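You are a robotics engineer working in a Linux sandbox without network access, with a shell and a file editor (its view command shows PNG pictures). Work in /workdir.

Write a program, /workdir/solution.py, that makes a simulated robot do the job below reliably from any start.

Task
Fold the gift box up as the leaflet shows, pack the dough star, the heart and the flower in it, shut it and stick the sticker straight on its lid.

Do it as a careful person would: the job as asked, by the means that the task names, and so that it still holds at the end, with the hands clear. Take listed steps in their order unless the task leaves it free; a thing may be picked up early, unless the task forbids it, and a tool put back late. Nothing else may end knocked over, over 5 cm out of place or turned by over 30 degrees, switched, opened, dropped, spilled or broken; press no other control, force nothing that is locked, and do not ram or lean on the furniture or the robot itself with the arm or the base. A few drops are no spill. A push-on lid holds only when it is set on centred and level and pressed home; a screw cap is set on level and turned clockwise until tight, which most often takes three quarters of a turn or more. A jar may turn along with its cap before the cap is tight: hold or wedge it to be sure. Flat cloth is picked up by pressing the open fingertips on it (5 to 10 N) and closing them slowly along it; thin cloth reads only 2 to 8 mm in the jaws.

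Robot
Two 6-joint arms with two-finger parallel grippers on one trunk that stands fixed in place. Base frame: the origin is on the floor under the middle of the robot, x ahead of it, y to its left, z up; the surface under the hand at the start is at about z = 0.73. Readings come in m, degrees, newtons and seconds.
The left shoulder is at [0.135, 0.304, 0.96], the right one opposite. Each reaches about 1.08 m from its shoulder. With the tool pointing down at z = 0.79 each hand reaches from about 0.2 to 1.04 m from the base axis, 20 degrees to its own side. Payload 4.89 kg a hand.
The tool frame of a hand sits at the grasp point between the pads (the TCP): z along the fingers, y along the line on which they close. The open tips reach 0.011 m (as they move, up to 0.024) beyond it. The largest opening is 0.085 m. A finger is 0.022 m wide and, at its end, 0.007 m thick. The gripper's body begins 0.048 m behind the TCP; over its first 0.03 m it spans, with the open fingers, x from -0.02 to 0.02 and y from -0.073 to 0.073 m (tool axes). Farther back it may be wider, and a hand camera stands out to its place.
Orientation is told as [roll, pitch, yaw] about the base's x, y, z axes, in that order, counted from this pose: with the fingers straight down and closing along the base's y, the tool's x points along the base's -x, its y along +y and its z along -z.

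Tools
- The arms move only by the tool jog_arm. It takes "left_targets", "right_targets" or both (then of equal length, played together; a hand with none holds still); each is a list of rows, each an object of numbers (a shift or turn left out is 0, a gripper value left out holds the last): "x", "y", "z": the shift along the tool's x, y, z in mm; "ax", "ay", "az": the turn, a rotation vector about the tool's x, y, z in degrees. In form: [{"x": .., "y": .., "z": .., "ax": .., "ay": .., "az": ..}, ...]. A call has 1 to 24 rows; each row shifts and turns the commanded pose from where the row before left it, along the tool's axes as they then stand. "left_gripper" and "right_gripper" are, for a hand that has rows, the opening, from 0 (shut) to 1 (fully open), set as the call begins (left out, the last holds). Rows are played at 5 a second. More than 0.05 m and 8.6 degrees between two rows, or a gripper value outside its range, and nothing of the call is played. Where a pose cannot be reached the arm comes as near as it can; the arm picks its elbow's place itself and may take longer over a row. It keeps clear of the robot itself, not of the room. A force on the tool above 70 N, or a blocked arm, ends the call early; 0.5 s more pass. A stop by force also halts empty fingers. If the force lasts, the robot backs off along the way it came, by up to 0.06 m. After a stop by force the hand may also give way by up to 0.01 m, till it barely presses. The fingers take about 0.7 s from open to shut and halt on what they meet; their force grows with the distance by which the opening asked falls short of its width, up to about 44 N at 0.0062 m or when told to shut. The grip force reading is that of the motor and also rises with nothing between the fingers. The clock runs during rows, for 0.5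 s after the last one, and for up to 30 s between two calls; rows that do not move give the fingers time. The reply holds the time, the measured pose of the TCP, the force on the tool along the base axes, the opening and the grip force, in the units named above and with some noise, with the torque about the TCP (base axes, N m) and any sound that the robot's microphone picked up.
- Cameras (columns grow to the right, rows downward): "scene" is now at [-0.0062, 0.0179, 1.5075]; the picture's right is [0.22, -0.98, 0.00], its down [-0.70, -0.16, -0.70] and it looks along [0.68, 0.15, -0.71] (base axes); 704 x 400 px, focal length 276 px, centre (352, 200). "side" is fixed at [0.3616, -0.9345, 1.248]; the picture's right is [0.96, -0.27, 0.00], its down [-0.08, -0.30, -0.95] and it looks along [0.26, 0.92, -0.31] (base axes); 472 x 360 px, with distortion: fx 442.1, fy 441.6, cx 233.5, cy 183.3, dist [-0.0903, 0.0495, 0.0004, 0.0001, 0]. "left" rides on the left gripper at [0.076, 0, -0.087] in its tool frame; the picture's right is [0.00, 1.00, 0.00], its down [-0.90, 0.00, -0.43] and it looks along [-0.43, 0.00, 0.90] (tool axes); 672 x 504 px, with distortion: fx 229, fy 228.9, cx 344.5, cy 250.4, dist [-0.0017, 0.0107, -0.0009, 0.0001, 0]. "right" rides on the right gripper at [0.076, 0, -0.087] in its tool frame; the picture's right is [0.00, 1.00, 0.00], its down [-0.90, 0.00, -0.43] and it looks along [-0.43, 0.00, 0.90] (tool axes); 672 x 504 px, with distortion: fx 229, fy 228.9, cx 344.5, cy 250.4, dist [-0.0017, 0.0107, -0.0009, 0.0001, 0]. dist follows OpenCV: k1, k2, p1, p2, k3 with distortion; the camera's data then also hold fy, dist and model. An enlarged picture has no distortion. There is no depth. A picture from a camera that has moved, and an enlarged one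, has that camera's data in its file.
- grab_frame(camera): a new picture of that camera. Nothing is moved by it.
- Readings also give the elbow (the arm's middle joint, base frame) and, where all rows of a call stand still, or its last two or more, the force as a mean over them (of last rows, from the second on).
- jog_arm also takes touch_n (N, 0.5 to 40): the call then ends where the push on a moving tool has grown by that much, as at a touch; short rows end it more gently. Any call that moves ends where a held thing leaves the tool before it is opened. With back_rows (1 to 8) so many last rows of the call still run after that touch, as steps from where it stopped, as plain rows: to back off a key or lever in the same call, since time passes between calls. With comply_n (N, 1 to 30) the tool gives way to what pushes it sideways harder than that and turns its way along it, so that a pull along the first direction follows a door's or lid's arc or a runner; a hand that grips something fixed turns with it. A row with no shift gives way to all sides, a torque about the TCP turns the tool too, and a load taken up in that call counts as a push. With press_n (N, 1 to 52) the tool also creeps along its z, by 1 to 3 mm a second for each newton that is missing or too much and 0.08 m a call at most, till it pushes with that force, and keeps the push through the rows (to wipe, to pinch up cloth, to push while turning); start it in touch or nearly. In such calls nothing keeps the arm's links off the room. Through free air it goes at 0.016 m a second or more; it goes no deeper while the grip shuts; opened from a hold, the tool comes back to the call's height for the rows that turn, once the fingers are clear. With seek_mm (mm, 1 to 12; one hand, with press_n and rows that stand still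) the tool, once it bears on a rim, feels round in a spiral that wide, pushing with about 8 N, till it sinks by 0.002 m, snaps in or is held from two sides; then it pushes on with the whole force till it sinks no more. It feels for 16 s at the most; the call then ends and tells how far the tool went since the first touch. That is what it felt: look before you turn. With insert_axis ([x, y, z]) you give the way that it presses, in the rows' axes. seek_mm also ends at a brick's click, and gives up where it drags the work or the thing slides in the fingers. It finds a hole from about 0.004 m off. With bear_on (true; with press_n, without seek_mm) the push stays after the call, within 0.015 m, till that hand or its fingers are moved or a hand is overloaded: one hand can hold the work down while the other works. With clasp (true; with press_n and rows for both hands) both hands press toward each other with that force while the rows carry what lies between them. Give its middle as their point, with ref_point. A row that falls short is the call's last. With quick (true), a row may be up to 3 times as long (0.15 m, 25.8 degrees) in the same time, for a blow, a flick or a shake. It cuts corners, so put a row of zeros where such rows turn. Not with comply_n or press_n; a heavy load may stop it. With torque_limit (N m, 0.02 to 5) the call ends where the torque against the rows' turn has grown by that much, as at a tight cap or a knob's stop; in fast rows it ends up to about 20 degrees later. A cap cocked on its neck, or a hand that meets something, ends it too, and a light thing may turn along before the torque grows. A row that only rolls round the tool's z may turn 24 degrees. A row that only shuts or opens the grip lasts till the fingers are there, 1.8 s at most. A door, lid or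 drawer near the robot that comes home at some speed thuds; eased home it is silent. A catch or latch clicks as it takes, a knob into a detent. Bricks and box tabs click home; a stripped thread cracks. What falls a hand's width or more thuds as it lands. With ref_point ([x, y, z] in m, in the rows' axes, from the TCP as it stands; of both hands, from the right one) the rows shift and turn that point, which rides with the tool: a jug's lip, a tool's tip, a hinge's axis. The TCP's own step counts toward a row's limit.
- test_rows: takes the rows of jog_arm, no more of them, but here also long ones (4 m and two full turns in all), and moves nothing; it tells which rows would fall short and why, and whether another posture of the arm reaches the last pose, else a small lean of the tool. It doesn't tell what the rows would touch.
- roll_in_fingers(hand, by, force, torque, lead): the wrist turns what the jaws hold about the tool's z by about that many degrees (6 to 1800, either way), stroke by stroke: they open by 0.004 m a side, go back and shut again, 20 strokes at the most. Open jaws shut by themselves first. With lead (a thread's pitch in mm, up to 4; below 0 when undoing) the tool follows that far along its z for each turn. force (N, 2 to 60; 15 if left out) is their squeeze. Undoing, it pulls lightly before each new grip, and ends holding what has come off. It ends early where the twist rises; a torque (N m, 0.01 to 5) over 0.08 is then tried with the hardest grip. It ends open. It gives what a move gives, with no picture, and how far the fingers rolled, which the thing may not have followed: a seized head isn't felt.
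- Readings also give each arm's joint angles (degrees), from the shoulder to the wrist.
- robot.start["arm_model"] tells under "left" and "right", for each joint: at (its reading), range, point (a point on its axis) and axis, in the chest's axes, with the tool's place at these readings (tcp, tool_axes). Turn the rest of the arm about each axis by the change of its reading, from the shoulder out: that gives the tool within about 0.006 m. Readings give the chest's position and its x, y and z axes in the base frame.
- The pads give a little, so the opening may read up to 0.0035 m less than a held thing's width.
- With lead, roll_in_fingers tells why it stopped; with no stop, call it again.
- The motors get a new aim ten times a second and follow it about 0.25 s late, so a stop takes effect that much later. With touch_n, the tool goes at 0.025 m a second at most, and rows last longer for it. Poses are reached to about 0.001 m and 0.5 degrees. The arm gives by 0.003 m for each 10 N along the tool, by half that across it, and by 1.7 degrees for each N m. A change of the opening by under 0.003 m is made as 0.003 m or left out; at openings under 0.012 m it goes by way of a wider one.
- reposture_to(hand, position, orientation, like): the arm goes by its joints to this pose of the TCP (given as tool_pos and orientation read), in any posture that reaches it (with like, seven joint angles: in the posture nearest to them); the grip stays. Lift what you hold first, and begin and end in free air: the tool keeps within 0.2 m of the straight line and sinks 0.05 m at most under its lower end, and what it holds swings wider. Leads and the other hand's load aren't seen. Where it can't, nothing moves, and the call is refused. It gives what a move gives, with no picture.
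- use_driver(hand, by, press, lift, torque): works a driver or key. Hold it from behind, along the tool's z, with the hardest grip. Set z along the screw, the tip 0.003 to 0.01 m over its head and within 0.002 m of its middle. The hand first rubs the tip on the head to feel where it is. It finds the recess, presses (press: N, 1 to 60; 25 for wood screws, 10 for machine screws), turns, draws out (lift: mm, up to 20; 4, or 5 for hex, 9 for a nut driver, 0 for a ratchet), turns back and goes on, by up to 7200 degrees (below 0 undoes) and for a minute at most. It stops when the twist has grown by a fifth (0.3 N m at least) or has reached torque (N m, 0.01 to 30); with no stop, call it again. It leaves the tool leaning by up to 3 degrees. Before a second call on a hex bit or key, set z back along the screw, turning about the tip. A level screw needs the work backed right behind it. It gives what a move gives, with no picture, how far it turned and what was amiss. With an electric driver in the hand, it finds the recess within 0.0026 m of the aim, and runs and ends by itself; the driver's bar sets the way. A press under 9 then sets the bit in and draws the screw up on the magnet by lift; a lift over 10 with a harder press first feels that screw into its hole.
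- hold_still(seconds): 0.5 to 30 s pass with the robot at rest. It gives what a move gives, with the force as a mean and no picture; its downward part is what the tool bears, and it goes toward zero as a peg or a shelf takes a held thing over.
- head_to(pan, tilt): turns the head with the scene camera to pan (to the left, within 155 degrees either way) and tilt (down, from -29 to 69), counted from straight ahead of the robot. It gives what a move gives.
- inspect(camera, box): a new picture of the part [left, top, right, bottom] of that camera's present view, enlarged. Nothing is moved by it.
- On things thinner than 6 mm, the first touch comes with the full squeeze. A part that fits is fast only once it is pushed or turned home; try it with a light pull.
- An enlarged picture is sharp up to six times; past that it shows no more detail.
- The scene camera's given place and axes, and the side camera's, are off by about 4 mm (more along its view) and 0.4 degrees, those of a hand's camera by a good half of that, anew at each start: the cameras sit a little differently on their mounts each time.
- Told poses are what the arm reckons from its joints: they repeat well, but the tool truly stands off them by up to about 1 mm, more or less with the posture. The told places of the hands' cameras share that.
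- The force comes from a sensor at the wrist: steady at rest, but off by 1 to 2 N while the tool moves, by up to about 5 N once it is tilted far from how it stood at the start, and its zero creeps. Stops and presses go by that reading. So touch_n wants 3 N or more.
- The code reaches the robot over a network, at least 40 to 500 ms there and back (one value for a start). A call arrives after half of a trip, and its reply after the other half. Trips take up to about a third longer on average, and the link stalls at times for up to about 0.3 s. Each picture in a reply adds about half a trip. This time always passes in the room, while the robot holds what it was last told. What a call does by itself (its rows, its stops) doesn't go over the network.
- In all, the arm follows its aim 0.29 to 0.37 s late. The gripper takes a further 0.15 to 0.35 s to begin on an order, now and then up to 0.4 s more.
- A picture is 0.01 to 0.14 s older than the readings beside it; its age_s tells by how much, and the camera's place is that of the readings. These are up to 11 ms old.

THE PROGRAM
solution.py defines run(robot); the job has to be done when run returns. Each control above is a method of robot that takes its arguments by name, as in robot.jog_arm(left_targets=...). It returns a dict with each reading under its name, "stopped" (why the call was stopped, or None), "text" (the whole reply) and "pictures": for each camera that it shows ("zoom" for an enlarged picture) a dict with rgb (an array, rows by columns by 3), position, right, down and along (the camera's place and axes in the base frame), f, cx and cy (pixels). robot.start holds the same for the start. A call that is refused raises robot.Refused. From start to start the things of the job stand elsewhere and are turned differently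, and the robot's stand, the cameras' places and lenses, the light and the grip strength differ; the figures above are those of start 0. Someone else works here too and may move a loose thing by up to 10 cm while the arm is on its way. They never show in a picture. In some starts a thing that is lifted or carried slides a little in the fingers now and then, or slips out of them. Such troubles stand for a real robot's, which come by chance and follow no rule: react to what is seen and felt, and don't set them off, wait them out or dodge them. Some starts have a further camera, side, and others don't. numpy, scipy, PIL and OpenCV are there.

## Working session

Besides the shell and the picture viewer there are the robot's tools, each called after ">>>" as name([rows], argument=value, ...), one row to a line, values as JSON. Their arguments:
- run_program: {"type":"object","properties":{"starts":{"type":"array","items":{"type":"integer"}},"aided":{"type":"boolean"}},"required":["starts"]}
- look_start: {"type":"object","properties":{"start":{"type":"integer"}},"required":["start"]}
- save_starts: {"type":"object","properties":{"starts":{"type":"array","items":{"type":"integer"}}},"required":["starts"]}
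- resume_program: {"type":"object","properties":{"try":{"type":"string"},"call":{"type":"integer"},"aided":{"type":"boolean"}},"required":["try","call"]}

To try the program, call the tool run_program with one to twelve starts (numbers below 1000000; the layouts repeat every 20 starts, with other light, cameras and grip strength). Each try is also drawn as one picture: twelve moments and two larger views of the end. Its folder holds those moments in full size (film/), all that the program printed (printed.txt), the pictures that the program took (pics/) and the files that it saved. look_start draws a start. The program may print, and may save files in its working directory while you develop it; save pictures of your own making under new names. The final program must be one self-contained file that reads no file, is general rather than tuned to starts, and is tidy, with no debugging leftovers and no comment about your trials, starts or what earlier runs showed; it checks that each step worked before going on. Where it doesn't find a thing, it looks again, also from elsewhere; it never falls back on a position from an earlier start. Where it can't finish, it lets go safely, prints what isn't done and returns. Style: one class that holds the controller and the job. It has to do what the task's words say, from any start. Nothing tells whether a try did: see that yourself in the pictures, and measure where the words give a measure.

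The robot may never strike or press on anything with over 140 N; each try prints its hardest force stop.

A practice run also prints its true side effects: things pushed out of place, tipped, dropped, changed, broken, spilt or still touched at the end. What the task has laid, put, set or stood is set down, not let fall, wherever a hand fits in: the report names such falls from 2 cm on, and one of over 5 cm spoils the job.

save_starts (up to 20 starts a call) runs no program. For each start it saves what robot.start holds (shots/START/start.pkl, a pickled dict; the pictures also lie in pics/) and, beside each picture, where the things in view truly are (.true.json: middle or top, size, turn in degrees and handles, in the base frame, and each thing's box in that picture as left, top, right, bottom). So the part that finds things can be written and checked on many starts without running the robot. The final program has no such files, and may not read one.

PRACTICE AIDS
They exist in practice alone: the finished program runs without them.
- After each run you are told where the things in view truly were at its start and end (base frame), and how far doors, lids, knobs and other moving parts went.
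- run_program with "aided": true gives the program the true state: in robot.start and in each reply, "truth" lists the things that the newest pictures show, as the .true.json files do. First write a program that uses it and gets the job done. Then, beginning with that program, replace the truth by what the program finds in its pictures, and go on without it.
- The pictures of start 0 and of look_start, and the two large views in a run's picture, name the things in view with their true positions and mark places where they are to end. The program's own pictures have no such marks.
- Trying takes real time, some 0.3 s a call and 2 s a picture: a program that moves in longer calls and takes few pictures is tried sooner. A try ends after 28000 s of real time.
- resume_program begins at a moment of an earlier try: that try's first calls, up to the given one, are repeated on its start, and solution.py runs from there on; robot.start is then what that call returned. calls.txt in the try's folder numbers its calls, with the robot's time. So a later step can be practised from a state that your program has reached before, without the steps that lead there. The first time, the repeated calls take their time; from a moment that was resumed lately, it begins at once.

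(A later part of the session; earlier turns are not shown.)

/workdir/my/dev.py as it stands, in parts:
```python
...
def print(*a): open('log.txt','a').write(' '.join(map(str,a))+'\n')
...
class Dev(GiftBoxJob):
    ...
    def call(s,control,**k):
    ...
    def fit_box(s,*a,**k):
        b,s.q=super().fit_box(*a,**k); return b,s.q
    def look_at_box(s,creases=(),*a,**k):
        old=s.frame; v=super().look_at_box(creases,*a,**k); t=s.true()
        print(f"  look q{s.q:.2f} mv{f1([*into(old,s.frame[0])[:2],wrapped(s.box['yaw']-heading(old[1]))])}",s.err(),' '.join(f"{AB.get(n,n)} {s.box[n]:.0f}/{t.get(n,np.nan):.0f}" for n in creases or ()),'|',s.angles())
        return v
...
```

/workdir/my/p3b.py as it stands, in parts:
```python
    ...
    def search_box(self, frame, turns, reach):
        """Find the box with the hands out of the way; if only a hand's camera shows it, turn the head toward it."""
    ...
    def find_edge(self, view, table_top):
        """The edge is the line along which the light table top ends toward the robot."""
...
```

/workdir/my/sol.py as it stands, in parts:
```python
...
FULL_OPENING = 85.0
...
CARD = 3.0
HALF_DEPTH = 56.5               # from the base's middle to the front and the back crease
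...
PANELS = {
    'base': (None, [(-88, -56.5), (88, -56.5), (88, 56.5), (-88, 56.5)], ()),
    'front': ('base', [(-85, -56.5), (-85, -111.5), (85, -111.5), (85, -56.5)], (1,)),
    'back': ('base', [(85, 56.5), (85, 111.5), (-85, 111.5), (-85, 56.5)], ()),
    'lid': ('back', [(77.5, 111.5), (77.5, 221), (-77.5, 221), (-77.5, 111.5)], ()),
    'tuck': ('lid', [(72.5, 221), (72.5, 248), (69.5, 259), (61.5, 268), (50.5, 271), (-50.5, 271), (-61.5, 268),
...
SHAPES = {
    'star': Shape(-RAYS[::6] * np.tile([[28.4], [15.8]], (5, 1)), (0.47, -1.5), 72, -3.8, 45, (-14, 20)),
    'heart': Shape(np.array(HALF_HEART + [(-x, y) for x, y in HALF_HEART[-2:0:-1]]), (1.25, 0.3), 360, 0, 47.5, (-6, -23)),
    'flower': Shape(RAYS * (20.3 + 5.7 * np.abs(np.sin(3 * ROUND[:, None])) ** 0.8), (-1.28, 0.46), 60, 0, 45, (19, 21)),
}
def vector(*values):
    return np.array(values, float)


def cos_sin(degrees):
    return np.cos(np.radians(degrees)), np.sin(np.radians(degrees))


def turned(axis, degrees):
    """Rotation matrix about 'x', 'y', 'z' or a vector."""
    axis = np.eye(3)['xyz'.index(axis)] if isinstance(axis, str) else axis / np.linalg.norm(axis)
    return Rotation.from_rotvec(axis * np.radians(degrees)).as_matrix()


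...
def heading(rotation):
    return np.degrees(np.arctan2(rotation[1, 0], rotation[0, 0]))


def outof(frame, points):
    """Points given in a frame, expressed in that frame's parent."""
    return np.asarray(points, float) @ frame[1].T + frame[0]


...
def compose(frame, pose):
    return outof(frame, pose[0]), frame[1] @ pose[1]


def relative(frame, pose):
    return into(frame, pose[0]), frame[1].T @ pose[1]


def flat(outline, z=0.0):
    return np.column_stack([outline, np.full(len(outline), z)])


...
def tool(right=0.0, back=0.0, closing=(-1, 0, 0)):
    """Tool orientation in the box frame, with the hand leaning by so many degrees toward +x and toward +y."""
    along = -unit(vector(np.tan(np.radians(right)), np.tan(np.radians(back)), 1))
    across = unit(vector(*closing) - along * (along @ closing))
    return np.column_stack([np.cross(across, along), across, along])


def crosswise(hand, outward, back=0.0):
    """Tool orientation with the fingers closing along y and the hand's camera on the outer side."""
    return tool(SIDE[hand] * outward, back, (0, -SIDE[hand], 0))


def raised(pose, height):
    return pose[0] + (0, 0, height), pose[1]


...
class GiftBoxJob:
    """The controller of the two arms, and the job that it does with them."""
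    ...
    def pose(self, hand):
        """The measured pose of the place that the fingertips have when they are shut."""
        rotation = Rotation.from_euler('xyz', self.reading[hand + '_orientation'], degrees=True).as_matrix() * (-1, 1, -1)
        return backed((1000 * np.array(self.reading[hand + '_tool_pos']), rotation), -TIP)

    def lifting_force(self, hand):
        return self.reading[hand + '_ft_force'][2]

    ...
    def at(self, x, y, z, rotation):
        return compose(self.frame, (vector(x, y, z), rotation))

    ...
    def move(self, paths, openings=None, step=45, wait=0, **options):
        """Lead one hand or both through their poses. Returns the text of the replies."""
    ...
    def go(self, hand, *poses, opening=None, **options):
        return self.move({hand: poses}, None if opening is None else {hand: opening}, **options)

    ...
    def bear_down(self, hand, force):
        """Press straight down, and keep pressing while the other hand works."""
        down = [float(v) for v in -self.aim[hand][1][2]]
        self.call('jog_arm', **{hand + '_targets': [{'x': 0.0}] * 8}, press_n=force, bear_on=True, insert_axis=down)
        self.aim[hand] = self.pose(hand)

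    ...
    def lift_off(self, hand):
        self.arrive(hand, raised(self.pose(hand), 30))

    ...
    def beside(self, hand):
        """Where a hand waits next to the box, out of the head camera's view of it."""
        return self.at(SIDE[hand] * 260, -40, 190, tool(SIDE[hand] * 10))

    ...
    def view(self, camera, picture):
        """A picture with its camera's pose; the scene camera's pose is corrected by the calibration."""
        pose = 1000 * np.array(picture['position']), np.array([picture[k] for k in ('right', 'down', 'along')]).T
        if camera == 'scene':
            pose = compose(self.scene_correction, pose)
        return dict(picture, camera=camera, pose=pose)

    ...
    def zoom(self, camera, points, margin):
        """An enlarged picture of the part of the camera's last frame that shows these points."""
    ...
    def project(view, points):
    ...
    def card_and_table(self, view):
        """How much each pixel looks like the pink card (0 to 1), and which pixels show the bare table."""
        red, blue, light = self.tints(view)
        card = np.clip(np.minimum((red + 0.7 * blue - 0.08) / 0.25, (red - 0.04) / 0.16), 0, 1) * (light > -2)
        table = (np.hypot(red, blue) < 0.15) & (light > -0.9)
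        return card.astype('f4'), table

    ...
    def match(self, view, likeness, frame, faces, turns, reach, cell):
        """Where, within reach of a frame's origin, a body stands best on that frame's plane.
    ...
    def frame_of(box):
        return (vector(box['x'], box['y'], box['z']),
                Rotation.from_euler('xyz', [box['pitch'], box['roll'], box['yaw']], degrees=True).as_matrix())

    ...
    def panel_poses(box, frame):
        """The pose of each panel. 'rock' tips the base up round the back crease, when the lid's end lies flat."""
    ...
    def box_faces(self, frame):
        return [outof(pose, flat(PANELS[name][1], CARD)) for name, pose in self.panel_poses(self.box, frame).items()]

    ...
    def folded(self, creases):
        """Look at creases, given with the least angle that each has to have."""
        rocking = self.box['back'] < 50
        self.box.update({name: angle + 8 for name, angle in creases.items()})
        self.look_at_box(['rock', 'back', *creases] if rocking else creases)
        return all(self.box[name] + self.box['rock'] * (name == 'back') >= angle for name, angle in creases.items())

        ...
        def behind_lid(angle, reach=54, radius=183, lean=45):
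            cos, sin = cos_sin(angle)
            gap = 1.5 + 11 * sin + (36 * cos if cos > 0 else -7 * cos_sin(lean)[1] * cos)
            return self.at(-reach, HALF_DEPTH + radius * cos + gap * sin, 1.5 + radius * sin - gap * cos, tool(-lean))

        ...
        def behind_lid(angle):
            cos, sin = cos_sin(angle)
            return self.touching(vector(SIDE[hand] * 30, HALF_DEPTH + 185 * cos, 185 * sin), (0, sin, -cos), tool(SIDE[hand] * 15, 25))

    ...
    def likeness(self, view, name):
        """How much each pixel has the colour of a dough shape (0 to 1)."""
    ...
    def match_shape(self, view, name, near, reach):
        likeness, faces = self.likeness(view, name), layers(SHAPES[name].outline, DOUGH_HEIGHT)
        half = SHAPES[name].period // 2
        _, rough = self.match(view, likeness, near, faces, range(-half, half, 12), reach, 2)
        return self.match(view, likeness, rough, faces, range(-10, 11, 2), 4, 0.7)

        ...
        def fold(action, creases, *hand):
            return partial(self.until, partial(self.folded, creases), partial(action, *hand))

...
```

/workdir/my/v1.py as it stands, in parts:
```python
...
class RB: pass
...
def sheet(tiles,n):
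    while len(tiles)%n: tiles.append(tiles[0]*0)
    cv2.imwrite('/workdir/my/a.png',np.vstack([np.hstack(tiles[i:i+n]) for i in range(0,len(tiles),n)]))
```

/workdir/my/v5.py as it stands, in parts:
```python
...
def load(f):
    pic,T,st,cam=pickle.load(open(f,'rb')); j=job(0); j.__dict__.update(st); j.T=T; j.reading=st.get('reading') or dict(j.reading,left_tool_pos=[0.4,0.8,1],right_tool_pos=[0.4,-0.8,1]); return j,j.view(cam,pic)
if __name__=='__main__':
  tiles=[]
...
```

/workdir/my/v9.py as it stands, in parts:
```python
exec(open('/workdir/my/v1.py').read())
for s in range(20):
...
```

View /workdir/runs/051_start0/film.png

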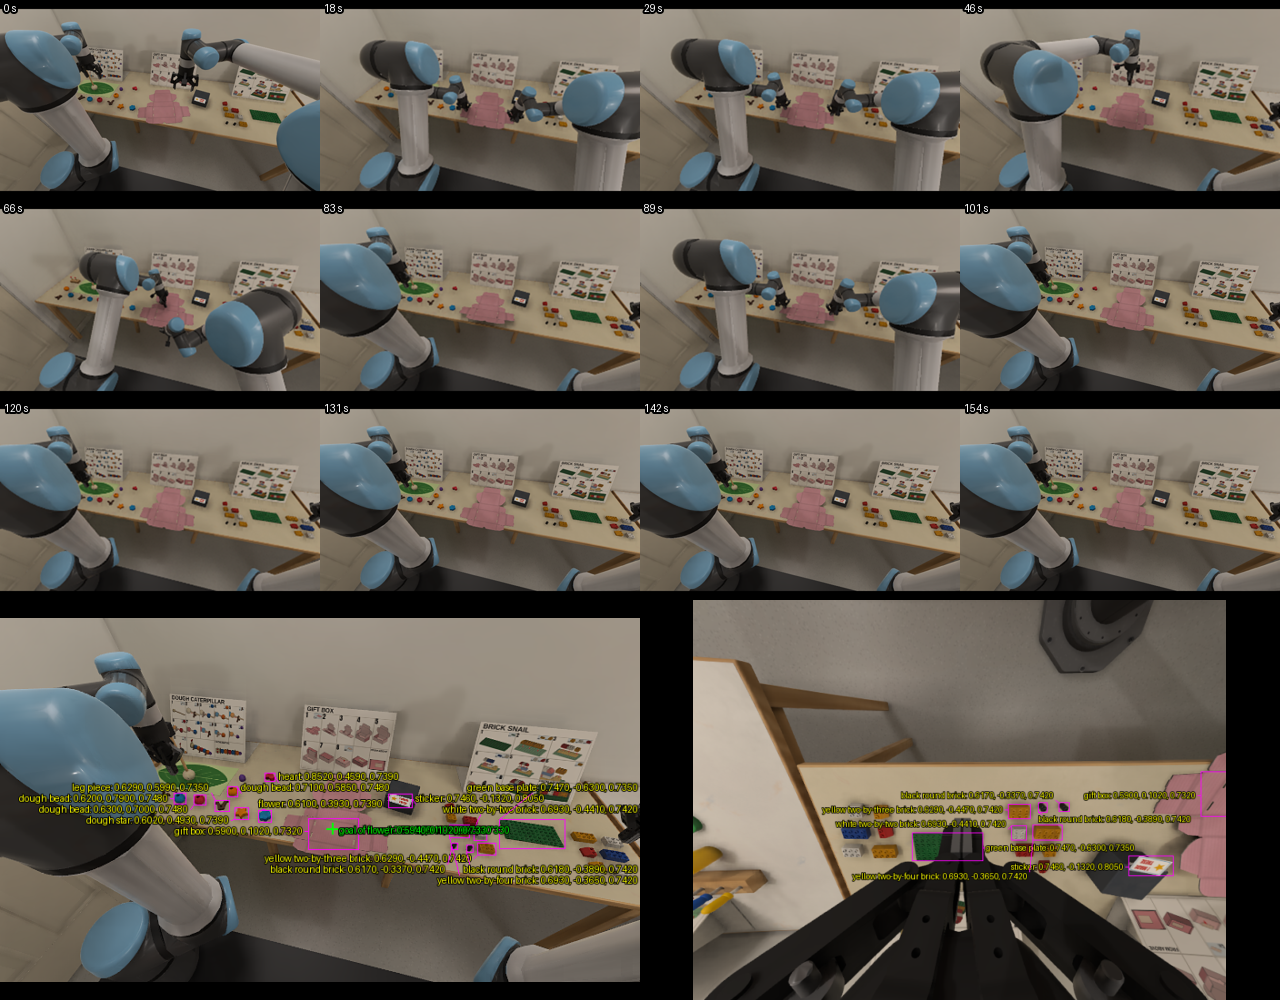

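```bash
cd /workdir; cat my/x.py; sed -n 44,60p runs/051_start3/calls.txt | tr '\n' ';'; ls runs/051_start3/film; my/mk from=51_3:4 last=5 v=4; python - <<'E'
import pickle,numpy as np
exec(open('my/v1.py').read())
for s in (0,1,2,3):
  for i in (1,2,3):
    st=pickle.load(open(f'runs/051_start{s}/state{i}.pkl','rb')); f=GiftBoxJob.frame_of(st['box']); p,r=relative(st['edge'],f); print(s,i,p,heading(r),st['edge'][0], st['box']['z'])
E
```

```text
_pb=Dev.place_blank
def pb(s):
    _pb(s); s.tag='leaf'; s.zoom('scene',outof(s.edge,[(-170,490,0),(170,520,120)]),5); s.tag='more'
Dev.place_blank=pb
44 97.1 s inspect;45 102.6 s jog_arm;46 105.1 s jog_arm;47 109.1 s jog_arm;48 111.5 s jog_arm;49 113.0 s jog_arm;50 114.4 s jog_arm;51 115.9 s jog_arm;52 117.3 s jog_arm;53 118.7 s jog_arm;54 139.4 s hold_still;55 143.3 s jog_arm;56 144.3 s jog_arm;57 145.3 s jog_arm;58 148.2 s jog_arm;59 148.4 s inspect;60 152.5 s jog_arm;00_0s.png
01_17s.png
02_28s.png
03_41s.png
04_59s.png
05_81s.png
06_97s.png
07_116s.png
08_159s.png
09_212s.png
10_250s.png
11_297s.png
resume 051_start3 call 44
0 1 [-97.1  79.6   0. ] 0.7059938413442565 [504.  -0. 730.] 730.0
0 2 [-97.8  84.6  -6.6] 0.5937144235026277 [509.6   7.5 735.9] 730.0
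0 3 [-97.6  87.6  -6.6] 0.9862480237845321 [509.6   7.5 735.9] 730.0
1 1 [54.2 78.8  0. ] -0.349471283892731 [462.  -0. 730.] 730.0
1 2 [54.5 82.7 -5. ] -0.29968959071324996 [456.7  -3.5 734.7] 730.0
1 3 [55.4 85.7 -5. ] 0.14926250928987267 [456.7  -3.5 734.7] 730.0
2 1 [-101.2   72.7    0. ] 2.0367350501462673 [566.  -0. 730.] 730.0
2 2 [-101.2   73.5   -1. ] 2.0067659901897343 [561.9   1.2 730.9] 730.0
2 3 [-101.3   76.7   -1. ] 2.3271802822192247 [561.9   1.2 730.9] 730.0
3 1 [-29.9  77.7   0. ] 0.321769869851323 [516.  -0. 730.] 730.0
3 2 [-29.9  73.8   4.8] 0.31262914564962596 [513.1   2.9 725.4] 730.0
3 3 [-29.6  76.8   4.8] 0.5932227924685689 [513.1   2.9 725.4] 730.0
```

>>> resume_program(try="051_start3", call=44, aided=true)

```text
start 3: the program ran to its end; ended at 297 s after 62 calls; force stops 0; side effects: none; picture: runs/052_start3/film.png
truly, at the start (base frame, m): gift box middle [0.649, 0.024, 0.731], turned -80.0 degrees; dough star middle [0.665, 0.351, 0.739], turned -47.0 degrees; gift box inside top [0.653, 0.024, 0.733], turned -80.0 degrees; heart middle [0.76, 0.276, 0.739], turned -90.0 degrees; flower middle [0.918, 0.359, 0.739], turned -170.0 degrees; sticker middle [0.847, -0.273, 0.805], turned -109.0 degrees; gift box right front ear middle [0.585, -0.098, 0.731], turned to -0.0 degrees (shut 90.0, open 0.0); gift box front wall middle [0.566, 0.01, 0.731], turned to 0.0 degrees (shut 90.0, open 0.0); gift box right outer wall middle [0.668, -0.091, 0.731], turned to -0.0 degrees (shut 90.0, open 0.0); gift box right wall top middle [0.673, -0.121, 0.731], turned to 0.0 degrees (shut 90.0, open 0.0); gift box right inner wall middle [0.678, -0.151, 0.731], turned to 0.0 degrees (shut 90.0, open 0.0); leg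 piece middle [0.629, 0.499, 0.735], turned 25.0 degrees; gift box right back ear middle [0.748, -0.071, 0.731], turned to 0.0 degrees (shut 90.0, open 0.0); dough bead middle [0.71, 0.485, 0.748], turned 90.0 degrees; gift box left front ear middle [0.549, 0.118, 0.731], turned to -0.0 degrees (shut 90.0, open 0.0); gift box back wall middle [0.732, 0.038, 0.731], turned to -0.0 degrees (shut 90.0, open 0.0)
truly, at the end (base frame, m): gift box middle [0.607, 0.026, 0.732], turned -95.0 degrees; dough star middle [0.665, 0.351, 0.739], turned -47.0 degrees; gift box inside top [0.611, 0.025, 0.733], turned -95.0 degrees; heart middle [0.76, 0.276, 0.739], turned -90.0 degrees; flower middle [0.918, 0.359, 0.739], turned -170.0 degrees; sticker middle [0.847, -0.273, 0.805], turned -109.0 degrees; gift box left lid wing middle [0.655, 0.119, 0.841], turned to 0.2 degrees (shut 90.0, open 0.0); gift box right lid wing middle [0.639, -0.074, 0.841], turned to 0.2 degrees (shut 90.0, open 0.0); gift box right inner wall middle [0.593, -0.151, 0.732], turned to 0.1 degrees (shut 90.0, open 0.0); gift box left inner wall middle [0.621, 0.202, 0.732], turned to 0.7 degrees (shut 90.0, open 0.0); gift box right front ear middle [0.533, -0.079, 0.756], turned to -0.6 degrees (shut 90.0, open 0.0); gift box right wall top middle [0.595, -0.121, 0.732], turned to 1.3 degrees (shut 90.0, open 0.0); gift box left front ear middle [0.551, 0.14, 0.756], turned to -0.6 degrees (shut 90.0, open 0.0); gift box left wall top middle [0.619, 0.172, 0.732], turned to 0.5 degrees (shut 90.0, open 0.0); gift box right outer wall middle [0.598, -0.09, 0.732], turned to -0.0 degrees (shut 90.0, open 0.0); gift box left outer wall middle [0.616, 0.141, 0.732], turned to 0.1 degrees (shut 90.0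, open 0.0)
truly, parts that move: gift box right front ear turns from 90 (shut) to 0 (open) degrees: -0 at the start, -9.6 to -0 on the way, -0.6 at the end; gift box front wall turns from 90 (shut) to 0 (open) degrees: 0 at the start, 0 to 139.3 on the way, 71.1 at the end; gift box right outer wall turns from 90 (shut) to 0 (open) degrees: -0 at the start, -0.2 to 2.4 on the way, -0 at the end; gift box right wall top turns from 90 (shut) to 0 (open) degrees: 0 at the start, -0.2 to 4.1 on the way, 1.3 at the end; gift box right inner wall turns from 90 (shut) to 0 (open) degrees: 0 at the start, 0 to 0.2 on the way, 0.1 at the end; gift box right back ear turns from 90 (shut) to 0 (open) degrees: 0 at the start, -70.1 to 0.2 on the way, -39.7 at the end; gift box left front ear turns from 90 (shut) to 0 (open) degrees: -0 at the start, -9.6 to -0 on the way, -0.6 at the end; gift box back wall turns from 90 (shut) to 0 (open) degrees: -0 at the start, -0 to 159.7 on the way, 97.6 at the end
```

```bash
cd /workdir; my/l | cut -c1-220 | head -24; ls runs/052_start3/film
```

```text
== 052_start3
[4] fold the back wall #44 t=97 
   #45 fold_back:810 L(-180.1,241.9,118.4) F(0.8,0.4,0.9) o0.0 R(131.2,-14.7,9.5) F(1.0,0.4,0.7) o33.9 
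   #46 bear_down:263 R(131.2,-14.4,6.7) F(0.9,-4.2,21.7) o35.5 
   #47 fold_back:814 L(-53.9,-24.8,167.3) F(-1.4,1.3,2.4) o0.0 lid=10 Rrim=4
   #48 fold_back:816 L(-5.1,42.3,37.3) F(-1.1,1.6,9.9) o0.0 back=140 lid=3 Rbe=-6
   #49 fold_back:818 L(-5.4,39.9,34.7) F(-2.2,3.5,12.0) o0.0 back=144 Rbe=-13
   #50 fold_back:820 L(-5.5,37.6,31.0) F(-3.3,6.5,22.6) o0.0 back=148 Lbe=-24 Rbe=-24
   #51 fold_back:820 L(-5.7,35.7,28.2) F(-3.7,2.2,24.8) o0.0 back=151 Lbe=-34 Rbe=-34
   #52 fold_back:820 L(-5.7,34.2,25.3) F(-6.0,-2.3,21.7) o0.0 back=155 Lbe=-49 Rbe=-49
   #53 fold_back:820 L(-6.1,33.1,22.4) F(-4.9,-4.0,14.3) o0.0 front=75 back=158 lid=-3 Lbe=-63 Rbe=-63
   #55 fold_back:824 L(-14.5,166.7,237.9) F(0.4,0.2,0.8) o0.0 front=71 back=98 lid=1 Lbe=-70 Rbe=-40
   #56 fold_back:826 R(132.9,-14.5,27.8) F(0.9,0.6,-0.4) o33.9 stopped in row 3 (right hand): the held thing left the tool; the commanded pose is now the measured one Rrim=1
   #57 fold_back:826 R(132.7,-13.3,36.5) F(0.8,0.3,-0.1) o33.9 
   #58 fold_back:827 L(-259.7,-41.4,191.6) F(0.5,0.3,0.6) o0.0 R(260.1,-39.7,189.7) F(0.7,0.7,-0.4) o33.9 
  look q0.75 mv(5.6,14.6,-5.3) err(0.6,1.8,-0.5) rock 1/nan back 98/98 back 98/98 Lbe -33/-70 Rbe -35/-40 | 
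   #60 fold_back:810 L(-179.2,93.8,282.6) F(0.3,0.9,0.7) o0.0 R(130.2,-15.5,11.7) F(0.8,0.3,-0.3) o33.9 
   #61 bear_down:263 R(130.4,-15.0,6.9) F(0.1,-1.2,23.8) o35.2 
   #62 fold_back:814 L(-53.5,-24.0,167.1) F(1.1,1.6,1.1) o0.0 
   #63 fold_back:816 L(-5.5,41.6,33.0) F(-0.4,0.1,1.5) o0.0 back=132 Lbe=-40
   #64 fold_back:818 L(-5.4,37.5,29.1) F(0.1,0.2,1.9) o0.0 back=140
   #65 fold_back:820 L(-5.5,33.2,23.3) F(-0.7,2.2,4.3) o0.0 back=150
   #66 fold_back:820 L(-5.4,33.2,22.7) F(-0.2,-0.0,5.8) o0.0 Lbe=-45 Rbe=-45
   #67 fold_back:820 L(-5.3,33.1,22.6) F(-0.2,0.1,5.6) o0.0 
00_0s.png
01_26s.png
02_37s.png
03_59s.png
04_74s.png
05_97s.png
06_108s.png
07_148s.png
08_167s.png
09_217s.png
10_252s.png
11_297s.png
```

```bash
cd /workdir; for s in 1 2; do my/l -r 51 >/dev/null; grep -A1 "fold the back wall" runs/051_start$s/log.txt | head -0; grep "back ear\|Lbe" runs/051_start$s/log.txt | head -2 | cut -c1-200; done; ls runs/051_start2/*.pkl | xargs -n1 basename | tr '\n' ' '
```

```text
  look q0.82 mv(0.8,0.4,0.1) err(-2.4,2.1,-0.2) rock -0/nan back 89/88 back 89/88 Lbe -15/-27 Rbe -14/-13 | back=88 Lbe=-27 Rbe=-13
  look q0.73 mv(1.1,-3.0,-0.0) err(-3.5,3.0,-0.1) Rfe 96/94 Rbe 90/88 | front=89 back=78 Lbe=-13 Rfe=94 Rbe=88
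  look q0.83 mv(0.3,2.9,-0.5) err(-0.2,-0.4,-0.2) rock -0/nan back 90/88 back 90/88 Lbe -15/-28 Rbe -15/-13 | back=88 Lbe=-28 Rbe=-13
  look q0.77 mv(-0.3,0.5,0.1) err(0.1,-0.8,-0.3) Rfe 94/91 Rbe 91/90 | front=90 back=79 Lbe=-13 Rfe=91 Rbe=90
p001_brinblantabl.pkl p002_brinblantabl.pkl p003_brinblantabl.pkl p004_brinblantabl.pkl p005_brinblantabl.pkl p006_brinblantabl.pkl p007_brinblantabl.pkl p008_brinblantabl.pkl p009_brinblantabl.pkl p010_brinblantabl.pkl p011_leaf.pkl p012_caliheadcame.pkl p013_caliheadcame.pkl p014_caliheadcame.pkl p015_caliheadcame.pkl p016_caliheadcame.pkl p017_starbackcrea.pkl p018_fronwall.pkl p019_backwall.pkl p020_righears.pkl p021_leftears.pkl p022_leftears.pkl p023_starleftcrea.pkl p024_leftside.pkl p025_starrighcrea.pkl p026_starrighcrea.pkl p027_righside.pkl p028_tuck.pkl p029_righwing.pkl p030_leftwing.pkl p031_leftwing.pkl p032_packstar.pkl p033_packstar.pkl p034_packstar.pkl p035_packstar.pkl p036_packstar.pkl p037_packstar.pkl p038_packstar.pkl p039_packstar.pkl p040_packstar.pkl p041_packstar.pkl p042_packstar.pkl p043_packstar.pkl p044_packstar.pkl p045_packstar.pkl p046_packstar.pkl p047_packstar.pkl p048_packstar.pkl p049_packstar.pkl p050_packstar.pkl p051_packstar.pkl p052_packstar.pkl p053_packstar.pkl p054_packstar.pkl p055_packstar.pkl p056_packstar.pkl p057_packstar.pkl p058_packstar.pkl p059_packstar.pkl p060_packstar.pkl p061_packstar.pkl p062_packstar.pkl p063_packstar.pkl p064_packstar.pkl p065_packhear.pkl p066_packhear.pkl p067_packhear.pkl p068_packhear.pkl p069_packhear.pkl p070_packhear.pkl p071_packhear.pkl p072_packhear.pkl p073_packhear.pkl p074_packflow.pkl p075_packflow.pkl p076_packflow.pkl p077_packflow.pkl p078_packflow.pkl p079_packflow.pkl p080_packflow.pkl p081_packflow.pkl p082_packflow.pkl p083_packflow.pkl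 p084_packflow.pkl p085_packflow.pkl p086_packflow.pkl p087_packflow.pkl p088_packflow.pkl p089_packflow.pkl p090_packflow.pkl p091_packflow.pkl p092_packflow.pkl p093_packflow.pkl p094_packflow.pkl p095_packflow.pkl p096_packflow.pkl p097_packflow.pkl p098_packflow.pkl p099_packflow.pkl p100_packflow.pkl p101_packflow.pkl p102_packflow.pkl p103_packflow.pkl p104_packflow.pkl p105_packflow.pkl p106_packflow.pkl state0.pkl state1.pkl state10.pkl state11.pkl state12.pkl state13.pkl state14.pkl state15.pkl state16.pkl state2.pkl state3.pkl state4.pkl state5.pkl state6.pkl state7.pkl state8.pkl state9.pkl 
```

```bash
cd /workdir; cat > my/v10.py <<'E'
# v10.py files... : look-inside pictures with likeness
exec(open('/workdir/my/v1.py').read())
def load(f):
    pic,T,st,cam=pickle.load(open(f,'rb')); r=RB(); r.start=st['reading']; j=GiftBoxJob(r); j.__dict__.update(st); j.T=T
    return j,j.view(cam,pic)
if __name__=='__main__':
    rows=[]
    for f in sys.argv[1:]:
        j,v=load(f)
        if v['camera'] not in j.table_colour: continue
        P=j.project(v,outof(j.frame,[(-100,-70,0),(100,-70,60),(-100,70,60),(100,70,0),(-100,-70,60),(100,70,60)])); a=np.int32(np.maximum(P.min(0),0)); b=np.int32(P.max(0))
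        L=np.dstack([j.likeness(v,n) for n in ('flower','star','heart')])
        cut=lambda im: cv2.resize(im[a[1]:b[1],a[0]:b[0]],(400,300),interpolation=cv2.INTER_CUBIC)
        rows.append(np.vstack([cut(v['rgb'][:,:,::-1]),cut(np.uint8(L*255))]))
        print(f,v['camera'],[round(j.match_shape(v,n,raised(j.frame,CARD),60)[0],2) for n in SHAPES])
    cv2.imwrite('/workdir/my/a.png',np.hstack(rows))
E
python - <<'E'
import pickle,glob
for s in (1,2):
  print([f[-20:-4] for f in sorted(glob.glob(f'/workdir/runs/051_start{s}/p*pack*.pkl')) if pickle.load(open(f,'rb'))[3]=='left'])
E
grep -n "star" runs/051_start2/log.txt | head -24 | cut -c1-150
```

```text
['t1/p032_packstar', 't1/p033_packstar', 't1/p036_packstar', 't1/p037_packstar', 't1/p041_packhear', 't1/p042_packhear', 't1/p045_packhear', 't1/p049_packflow', 't1/p050_packflow', 't1/p053_packflow']
['t2/p036_packstar', 't2/p037_packstar', 't2/p040_packstar', 't2/p044_packstar', 't2/p045_packstar', 't2/p048_packstar', 't2/p053_packstar', 't2/p058_packstar', 't2/p063_packstar', 't2/p064_packstar', 't2/p069_packhear', 't2/p070_packhear', 't2/p073_packhear', 't2/p077_packflow', 't2/p078_packflow', 't2/p081_packflow', 't2/p086_packflow', 't2/p091_packflow', 't2/p096_packflow', 't2/p101_packflow', 't2/p106_packflow']
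9:[2] start the back crease #41 t=95 err(0.4,0.4,0.1)
21:[7] start the left crease #99 t=263 err(0.6,0.0,-0.5)
26:[9] start the right crease #119 t=308 err(0.5,-0.7,-0.2)
39:[14] pack the star #168 t=442 err(4.0,-3.5,0.4)
41:  scene star q0.93 (-377.7,-3.9,0.0)y44 true star(-374.6,-3.5,9.0)y-82t0
44:  left star q0.93 (-375.3,-6.8,0.0)y44 true star(-375.0,-3.5,9.0)y-82t0
45:  left star q0.91 (-376.2,-8.7,0.0)y44 true star(-375.0,-3.5,9.0)y-82t0
52:Letting go to look again: the star has slipped out of the fingers.
54:  scene star q0.93 (-228.7,-15.3,0.0)y26 true star(-225.3,-15.9,9.0)y-101t0
57:  left star q0.93 (-224.9,-15.8,0.0)y24 true star(-225.3,-16.0,9.0)y-101t0
58:  left star q0.91 (-223.7,-16.7,0.0)y24 true star(-225.3,-16.0,9.0)y-101t0
63:  left star q0.57 (-8.0,21.3,3.0)y-0 true star(-8.1,22.1,12.0)y-127t0
64:  scene star q0.92 (-10.0,27.3,0.0)y-0 true star(-8.1,22.1,12.0)y-127t0
66:Letting go to look again: the star does not lie flat in the box.
68:  left star q0.58 (-8.0,21.3,3.0)y-0 true star(-8.1,22.1,12.0)y-127t0
69:  scene star q0.92 (-10.0,27.3,0.0)y-0 true star(-8.1,22.1,12.0)y-127t0
71:Letting go to look again: the star does not lie flat in the box.
73:  left star q0.56 (-8.0,21.3,3.0)y-0 true star(-8.1,22.1,12.0)y-127t0
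74:  scene star q0.92 (-10.7,27.3,0.0)y-0 true star(-8.1,22.1,12.0)y-127t0
76:Letting go to look again: the star does not lie flat in the box.
78:  left star q0.61 (-8.0,21.3,3.0)y-0 true star(-8.1,22.1,12.0)y-127t0
79:  left star q0.83 (-42.8,25.0,3.0)y-16 true star(-44.0,24.0,12.0)y-142t0
91:  left star q0.82 (-42.1,24.9,3.0)y-16 true star(-44.0,23.8,12.0)y-142t0
103:  left star q0.81 (-42.2,24.2,3.0)y-16 true star(-43.9,23.7,12.0)y-142t0
```

```bash
cd /workdir; sed -n 39,64p runs/051_start2/log.txt | cut -c1-220; python my/v10.py runs/051_start2/p048* runs/051_start2/p081* runs/051_start1/p053*
```

```text
[14] pack the star #168 t=442 err(4.0,-3.5,0.4)
  look q0.65 mv(3.0,-2.1,0.3) err(2.0,-1.5,0.1)  | Lwin=86
  scene star q0.93 (-377.7,-3.9,0.0)y44 true star(-374.6,-3.5,9.0)y-82t0
  look q0.71 mv(0.3,0.0,0.0) err(1.6,-1.5,0.1)  | 
  grip (288, np.float64(24.0), array([-14,  20]))
  left star q0.93 (-375.3,-6.8,0.0)y44 true star(-375.0,-3.5,9.0)y-82t0
  left star q0.91 (-376.2,-8.7,0.0)y44 true star(-375.0,-3.5,9.0)y-82t0
   #183 pick_up:1073 L(-379.7,-6.8,8.2) F(-1.7,1.0,-0.8) o47.2 stopped in row 5 (left hand): the held thing left the tool; the commanded pose is now the measured one 
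   #184 pick_up:1073 L(-379.5,-7.1,8.6) F(-1.4,1.0,-0.6) o46.4 stopped in row 1 (left hand): the held thing left the tool; the commanded pose is now the measured one 
  force 1.7 o45.6
   #186 pack:1113 L(-229.7,-0.2,53.2) F(-1.6,0.3,-0.9) o45.2 stopped in row 8 (left hand): the held thing left the tool; the commanded pose is now the measured one 
  look q0.70 mv(-0.2,-0.1,0.0) err(1.8,-1.4,0.1)  | 
  force 0.1 o45.2
Letting go to look again: the star has slipped out of the fingers.
  look q0.71 mv(0.1,-0.0,0.0) err(1.7,-1.4,0.1)  | 
  scene star q0.93 (-228.7,-15.3,0.0)y26 true star(-225.3,-15.9,9.0)y-101t0
  look q0.71 mv(0.0,0.0,-0.0) err(1.7,-1.4,0.1)  | 
  grip (0, np.float64(24.0), array([-14,  20]))
  left star q0.93 (-224.9,-15.8,0.0)y24 true star(-225.3,-16.0,9.0)y-101t0
  left star q0.91 (-223.7,-16.7,0.0)y24 true star(-225.3,-16.0,9.0)y-101t0
  force 2.4 o45.6
  look q0.71 mv(-0.1,-0.0,0.0) err(1.8,-1.4,0.1)  | 
  force 2.0 o45.6
  look q0.71 mv(0.0,0.0,-0.0) err(1.7,-1.4,0.1)  | 
  left star q0.57 (-8.0,21.3,3.0)y-0 true star(-8.1,22.1,12.0)y-127t0
  scene star q0.92 (-10.0,27.3,0.0)y-0 true star(-8.1,22.1,12.0)y-127t0
runs/051_start2/p048_packstar.pkl left [0.57, 0.14, 0.0]
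runs/051_start2/p081_packflow.pkl left [0.81, 0.88, 0.57]
runs/051_start1/p053_packflow.pkl left [0.8, 0.84, 0.72]
```

View /workdir/my/a.png

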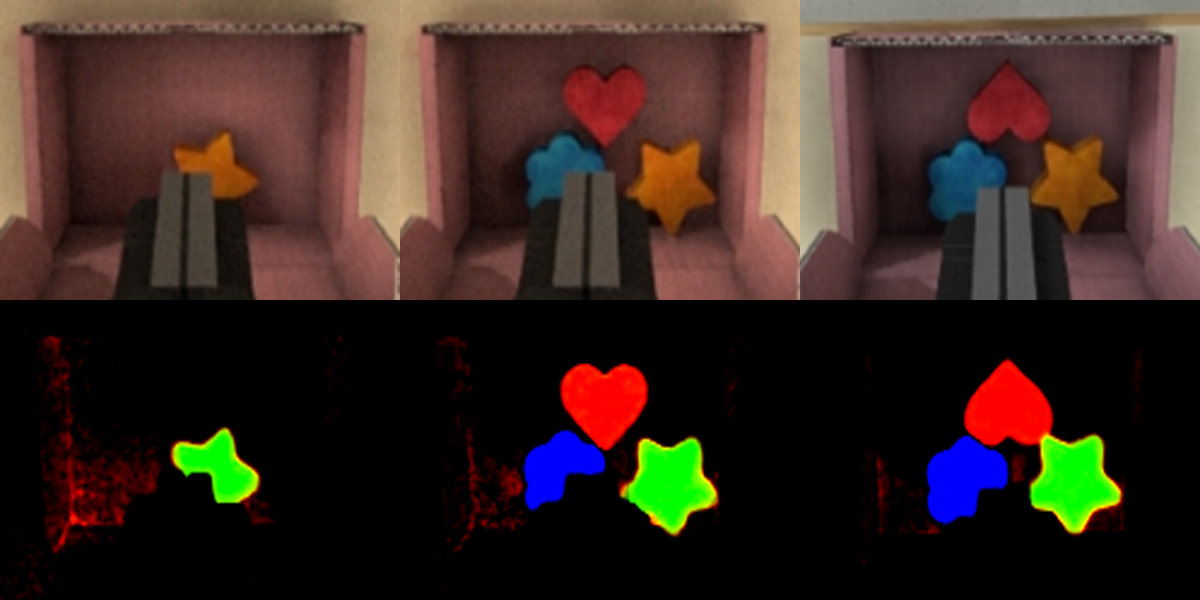

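```bash
cd /workdir; cat > /tmp/e.py <<'E'
import sys; sys.path.insert(0,'my'); from ed import *
R("""        self.edge = compose(correction, self.edge)
""","""        self.find_edge(self.view('scene', self.frames['scene']))
""")
R("""        table_top = vector(700, 0, self.box['z']), turned('z', -90)
        self.search_box(table_top, range(0, 360, 4), 380)
        self.look_at_box()
        self.find_edge(self.frames['scene'], table_top)
""","""        self.search_box(self.table_top, range(0, 360, 4), 380)
        self.look_at_box()
        self.find_edge(self.frames['scene'])
""")
R("""    def find_edge(self, view, table_top):
        \"\"\"The edge is the line along which the light table top ends toward the robot.\"\"\"
""","""    def find_edge(self, view):
        \"\"\"The edge is the line along which the light table top ends toward the robot.\"\"\"
        table_top = self.table_top
""")
R("""    def survey(self):
""","""    @property
    def table_top(self):
        return vector(700, 0, self.box['z']), turned('z', -90)

    def survey(self):
""")
M('find_box','''    def rocks(self):
        """Whether only the back crease is bent, so that the blank may rest on either half."""
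        return 8 < self.box['back'] + self.box['rock'] < 50

    def find_box(self, view, frame, turns, reach):
        """Search a view for the box as it is folded by now."""
        bend, best = self.box['back'] + self.box['rock'], 0.45
        for rock in (0, bend) if self.rocks() else (0,):
            box = dict(self.box, back=bend - rock, rock=rock)
            quality, (place, rotation) = self.match(view, self.card_and_table(view)[0], frame,
                                                    self.box_faces(box, ORIGIN), turns, reach, 5)
            if quality > best:
                best, self.box = quality, dict(box, x=place[0], y=place[1], yaw=heading(rotation))
        return best > 0.45
''')
M('box_faces','''    def box_faces(self, box, frame):
        return [outof(pose, flat(PANELS[name][1], CARD)) for name, pose in self.panel_poses(box, frame).items()]

    def zoom_on_box(self, camera):
        return self.zoom(camera, np.vstack(self.box_faces(self.box, self.frame)), 35)
''')
R("self.zoom('scene', np.vstack(self.box_faces(self.frame)), 30)","self.zoom_on_box('scene')")
R("""                view = self.zoom('left', np.vstack(self.box_faces(self.frame)), 35)
                seen.append(self.fit_box(view, self.box,""","""                seen.append(self.fit_box(self.zoom_on_box('left'), self.box,""")
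R("STRAIGHT_DOWN = ","ORIGIN = np.zeros(3), np.eye(3)\nSTRAIGHT_DOWN = ")
R("self.scene_correction = np.zeros(3), np.eye(3)","self.scene_correction = ORIGIN")
R("""        ranges.update({name: (0, 36) if name == 'rock' else (-30, 120) for name in creases})
""","""        if self.rocks():
            ranges.update(rock=(0, 36), back=(-6, 36))
        ranges.update(dict.fromkeys(creases, (-30, 120)))
""")
M('folded','''    def folded(self, creases):
        """Look at creases, given with the least angle that each has to have."""
        self.box.update({name: angle + 8 for name, angle in creases.items()})
        self.look_at_box(creases)
        return all(self.box[name] + self.box['rock'] * (name == 'back') >= angle for name, angle in creases.items())
''')
M('fold_back','''    def behind_lid(self, angle, reach=54, radius=183, lean=45):
        """The left fingers behind the lid's end, with the back wall at that angle."""
        cos, sin = cos_sin(angle)
        gap = 1.5 + 11 * sin + (36 * cos if cos > 0 else -7 * cos_sin(lean)[1] * cos)
        return self.at(-reach, HALF_DEPTH + radius * cos + gap * sin, 1.5 + radius * sin - gap * cos, tool(-lean))

    def swing_back_wall(self):
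        """Hold the right wall down, pass a finger under the lid and swing it up past upright."""
        start = max(17, self.box['back'] - 15)
        self.move({'right': [self.at(130, -15, z, crosswise('right', 30)) for z in (130, 45, 12)],
                   'left': [self.at(-210, 0, 170, tool(-45)), raised(self.behind_lid(start, 180), 100)]}, {'left': 0, 'right': 34})
        self.bear_down('right', 24)
        self.box['rock'] = 0.0
        self.go('left', raised(self.behind_lid(start, 150), 25), self.behind_lid(start, 110), self.behind_lid(start),
                *(self.behind_lid(angle) for angle in range(30, 121, 10) if angle > start))

    def leave_back_wall(self):
        self.go('left', *(self.behind_lid(angle, 15, 190, 10) for angle in (100, 85, 70)), self.behind_lid(70, 15, 260, 10))
        self.lift_off('right')
        self.move({'right': [self.at(180, -15, 120, crosswise('right', 30)), self.at(260, -40, 190, crosswise('right', 30))],
                   'left': [self.at(-230, 120, 270, tool(-10)), self.beside('left')]})

    def raise_back(self, attempt):
        self.swing_back_wall()
        self.leave_back_wall()

    def fold_back(self, attempt):
        """Press the back wall down toward the base, and hold it there until it will stay upright."""
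        def on_wall(angle):
            cos, sin = cos_sin(angle)
            return self.at(-5, HALF_DEPTH + 40 * cos + 1.5 * sin + 11, 1.5 + 40 * sin - 1.5 * cos, tool())

        slide = [self.behind_lid(*place) for place in ((122, 45, 140, 35), (125, 30, 100, 22), (128, 15, 65, 10))]
        goal = on_wall(150 + 2 * attempt)
        self.swing_back_wall()
        self.go('left', *slide, on_wall(132), on_wall(140), step=25, wait=2)
        for _ in range(7):
            self.go('left', raised(goal, -0.3 * max(0, self.lifting_force('left'))), wait=2)
            if self.pose('left')[0][2] < goal[0][2] + 0.7:
                break
        self.call('hold_still', seconds=20)
        self.go('left', on_wall(140), on_wall(130),
                *(self.behind_lid(angle, 15, radius, 10) for angle, radius in ((125, 65), (120, 100), (110, 150))))
        self.leave_back_wall()
''')
R("""                 ('fold the back wall', fold(self.fold_back, {'back': 80, 'left back ear': -30, 'right back ear': -30}))]""",
"""                 ('raise the back wall', fold(self.raise_back, {'back': 45})),
                 ('fold the back wall', fold(self.fold_back, {'back': 80, 'left back ear': -40, 'right back ear': -40}))]""")
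R("self.at(0, -25, 215, tool(0, 15)), opening=0)","self.at(0, -25, 215, tool(0, 15)), opening=FULL_OPENING)")
E
python /tmp/e.py; sed -i "s/'STOP'//" my/dev.py; my/mk
python - <<'E'
import pickle,glob,cv2,numpy as np
ims=[cv2.resize(pickle.load(open(glob.glob(f'/workdir/runs/051_start{s}/p*leaf.pkl')[0],'rb'))[0]['rgb'][:,:,::-1],(640,400)) for s in range(4)]
cv2.imwrite('/workdir/my/a.png',np.vstack([np.hstack(ims[:2]),np.hstack(ims[2:])]))
E
```

```text
(no output)
```

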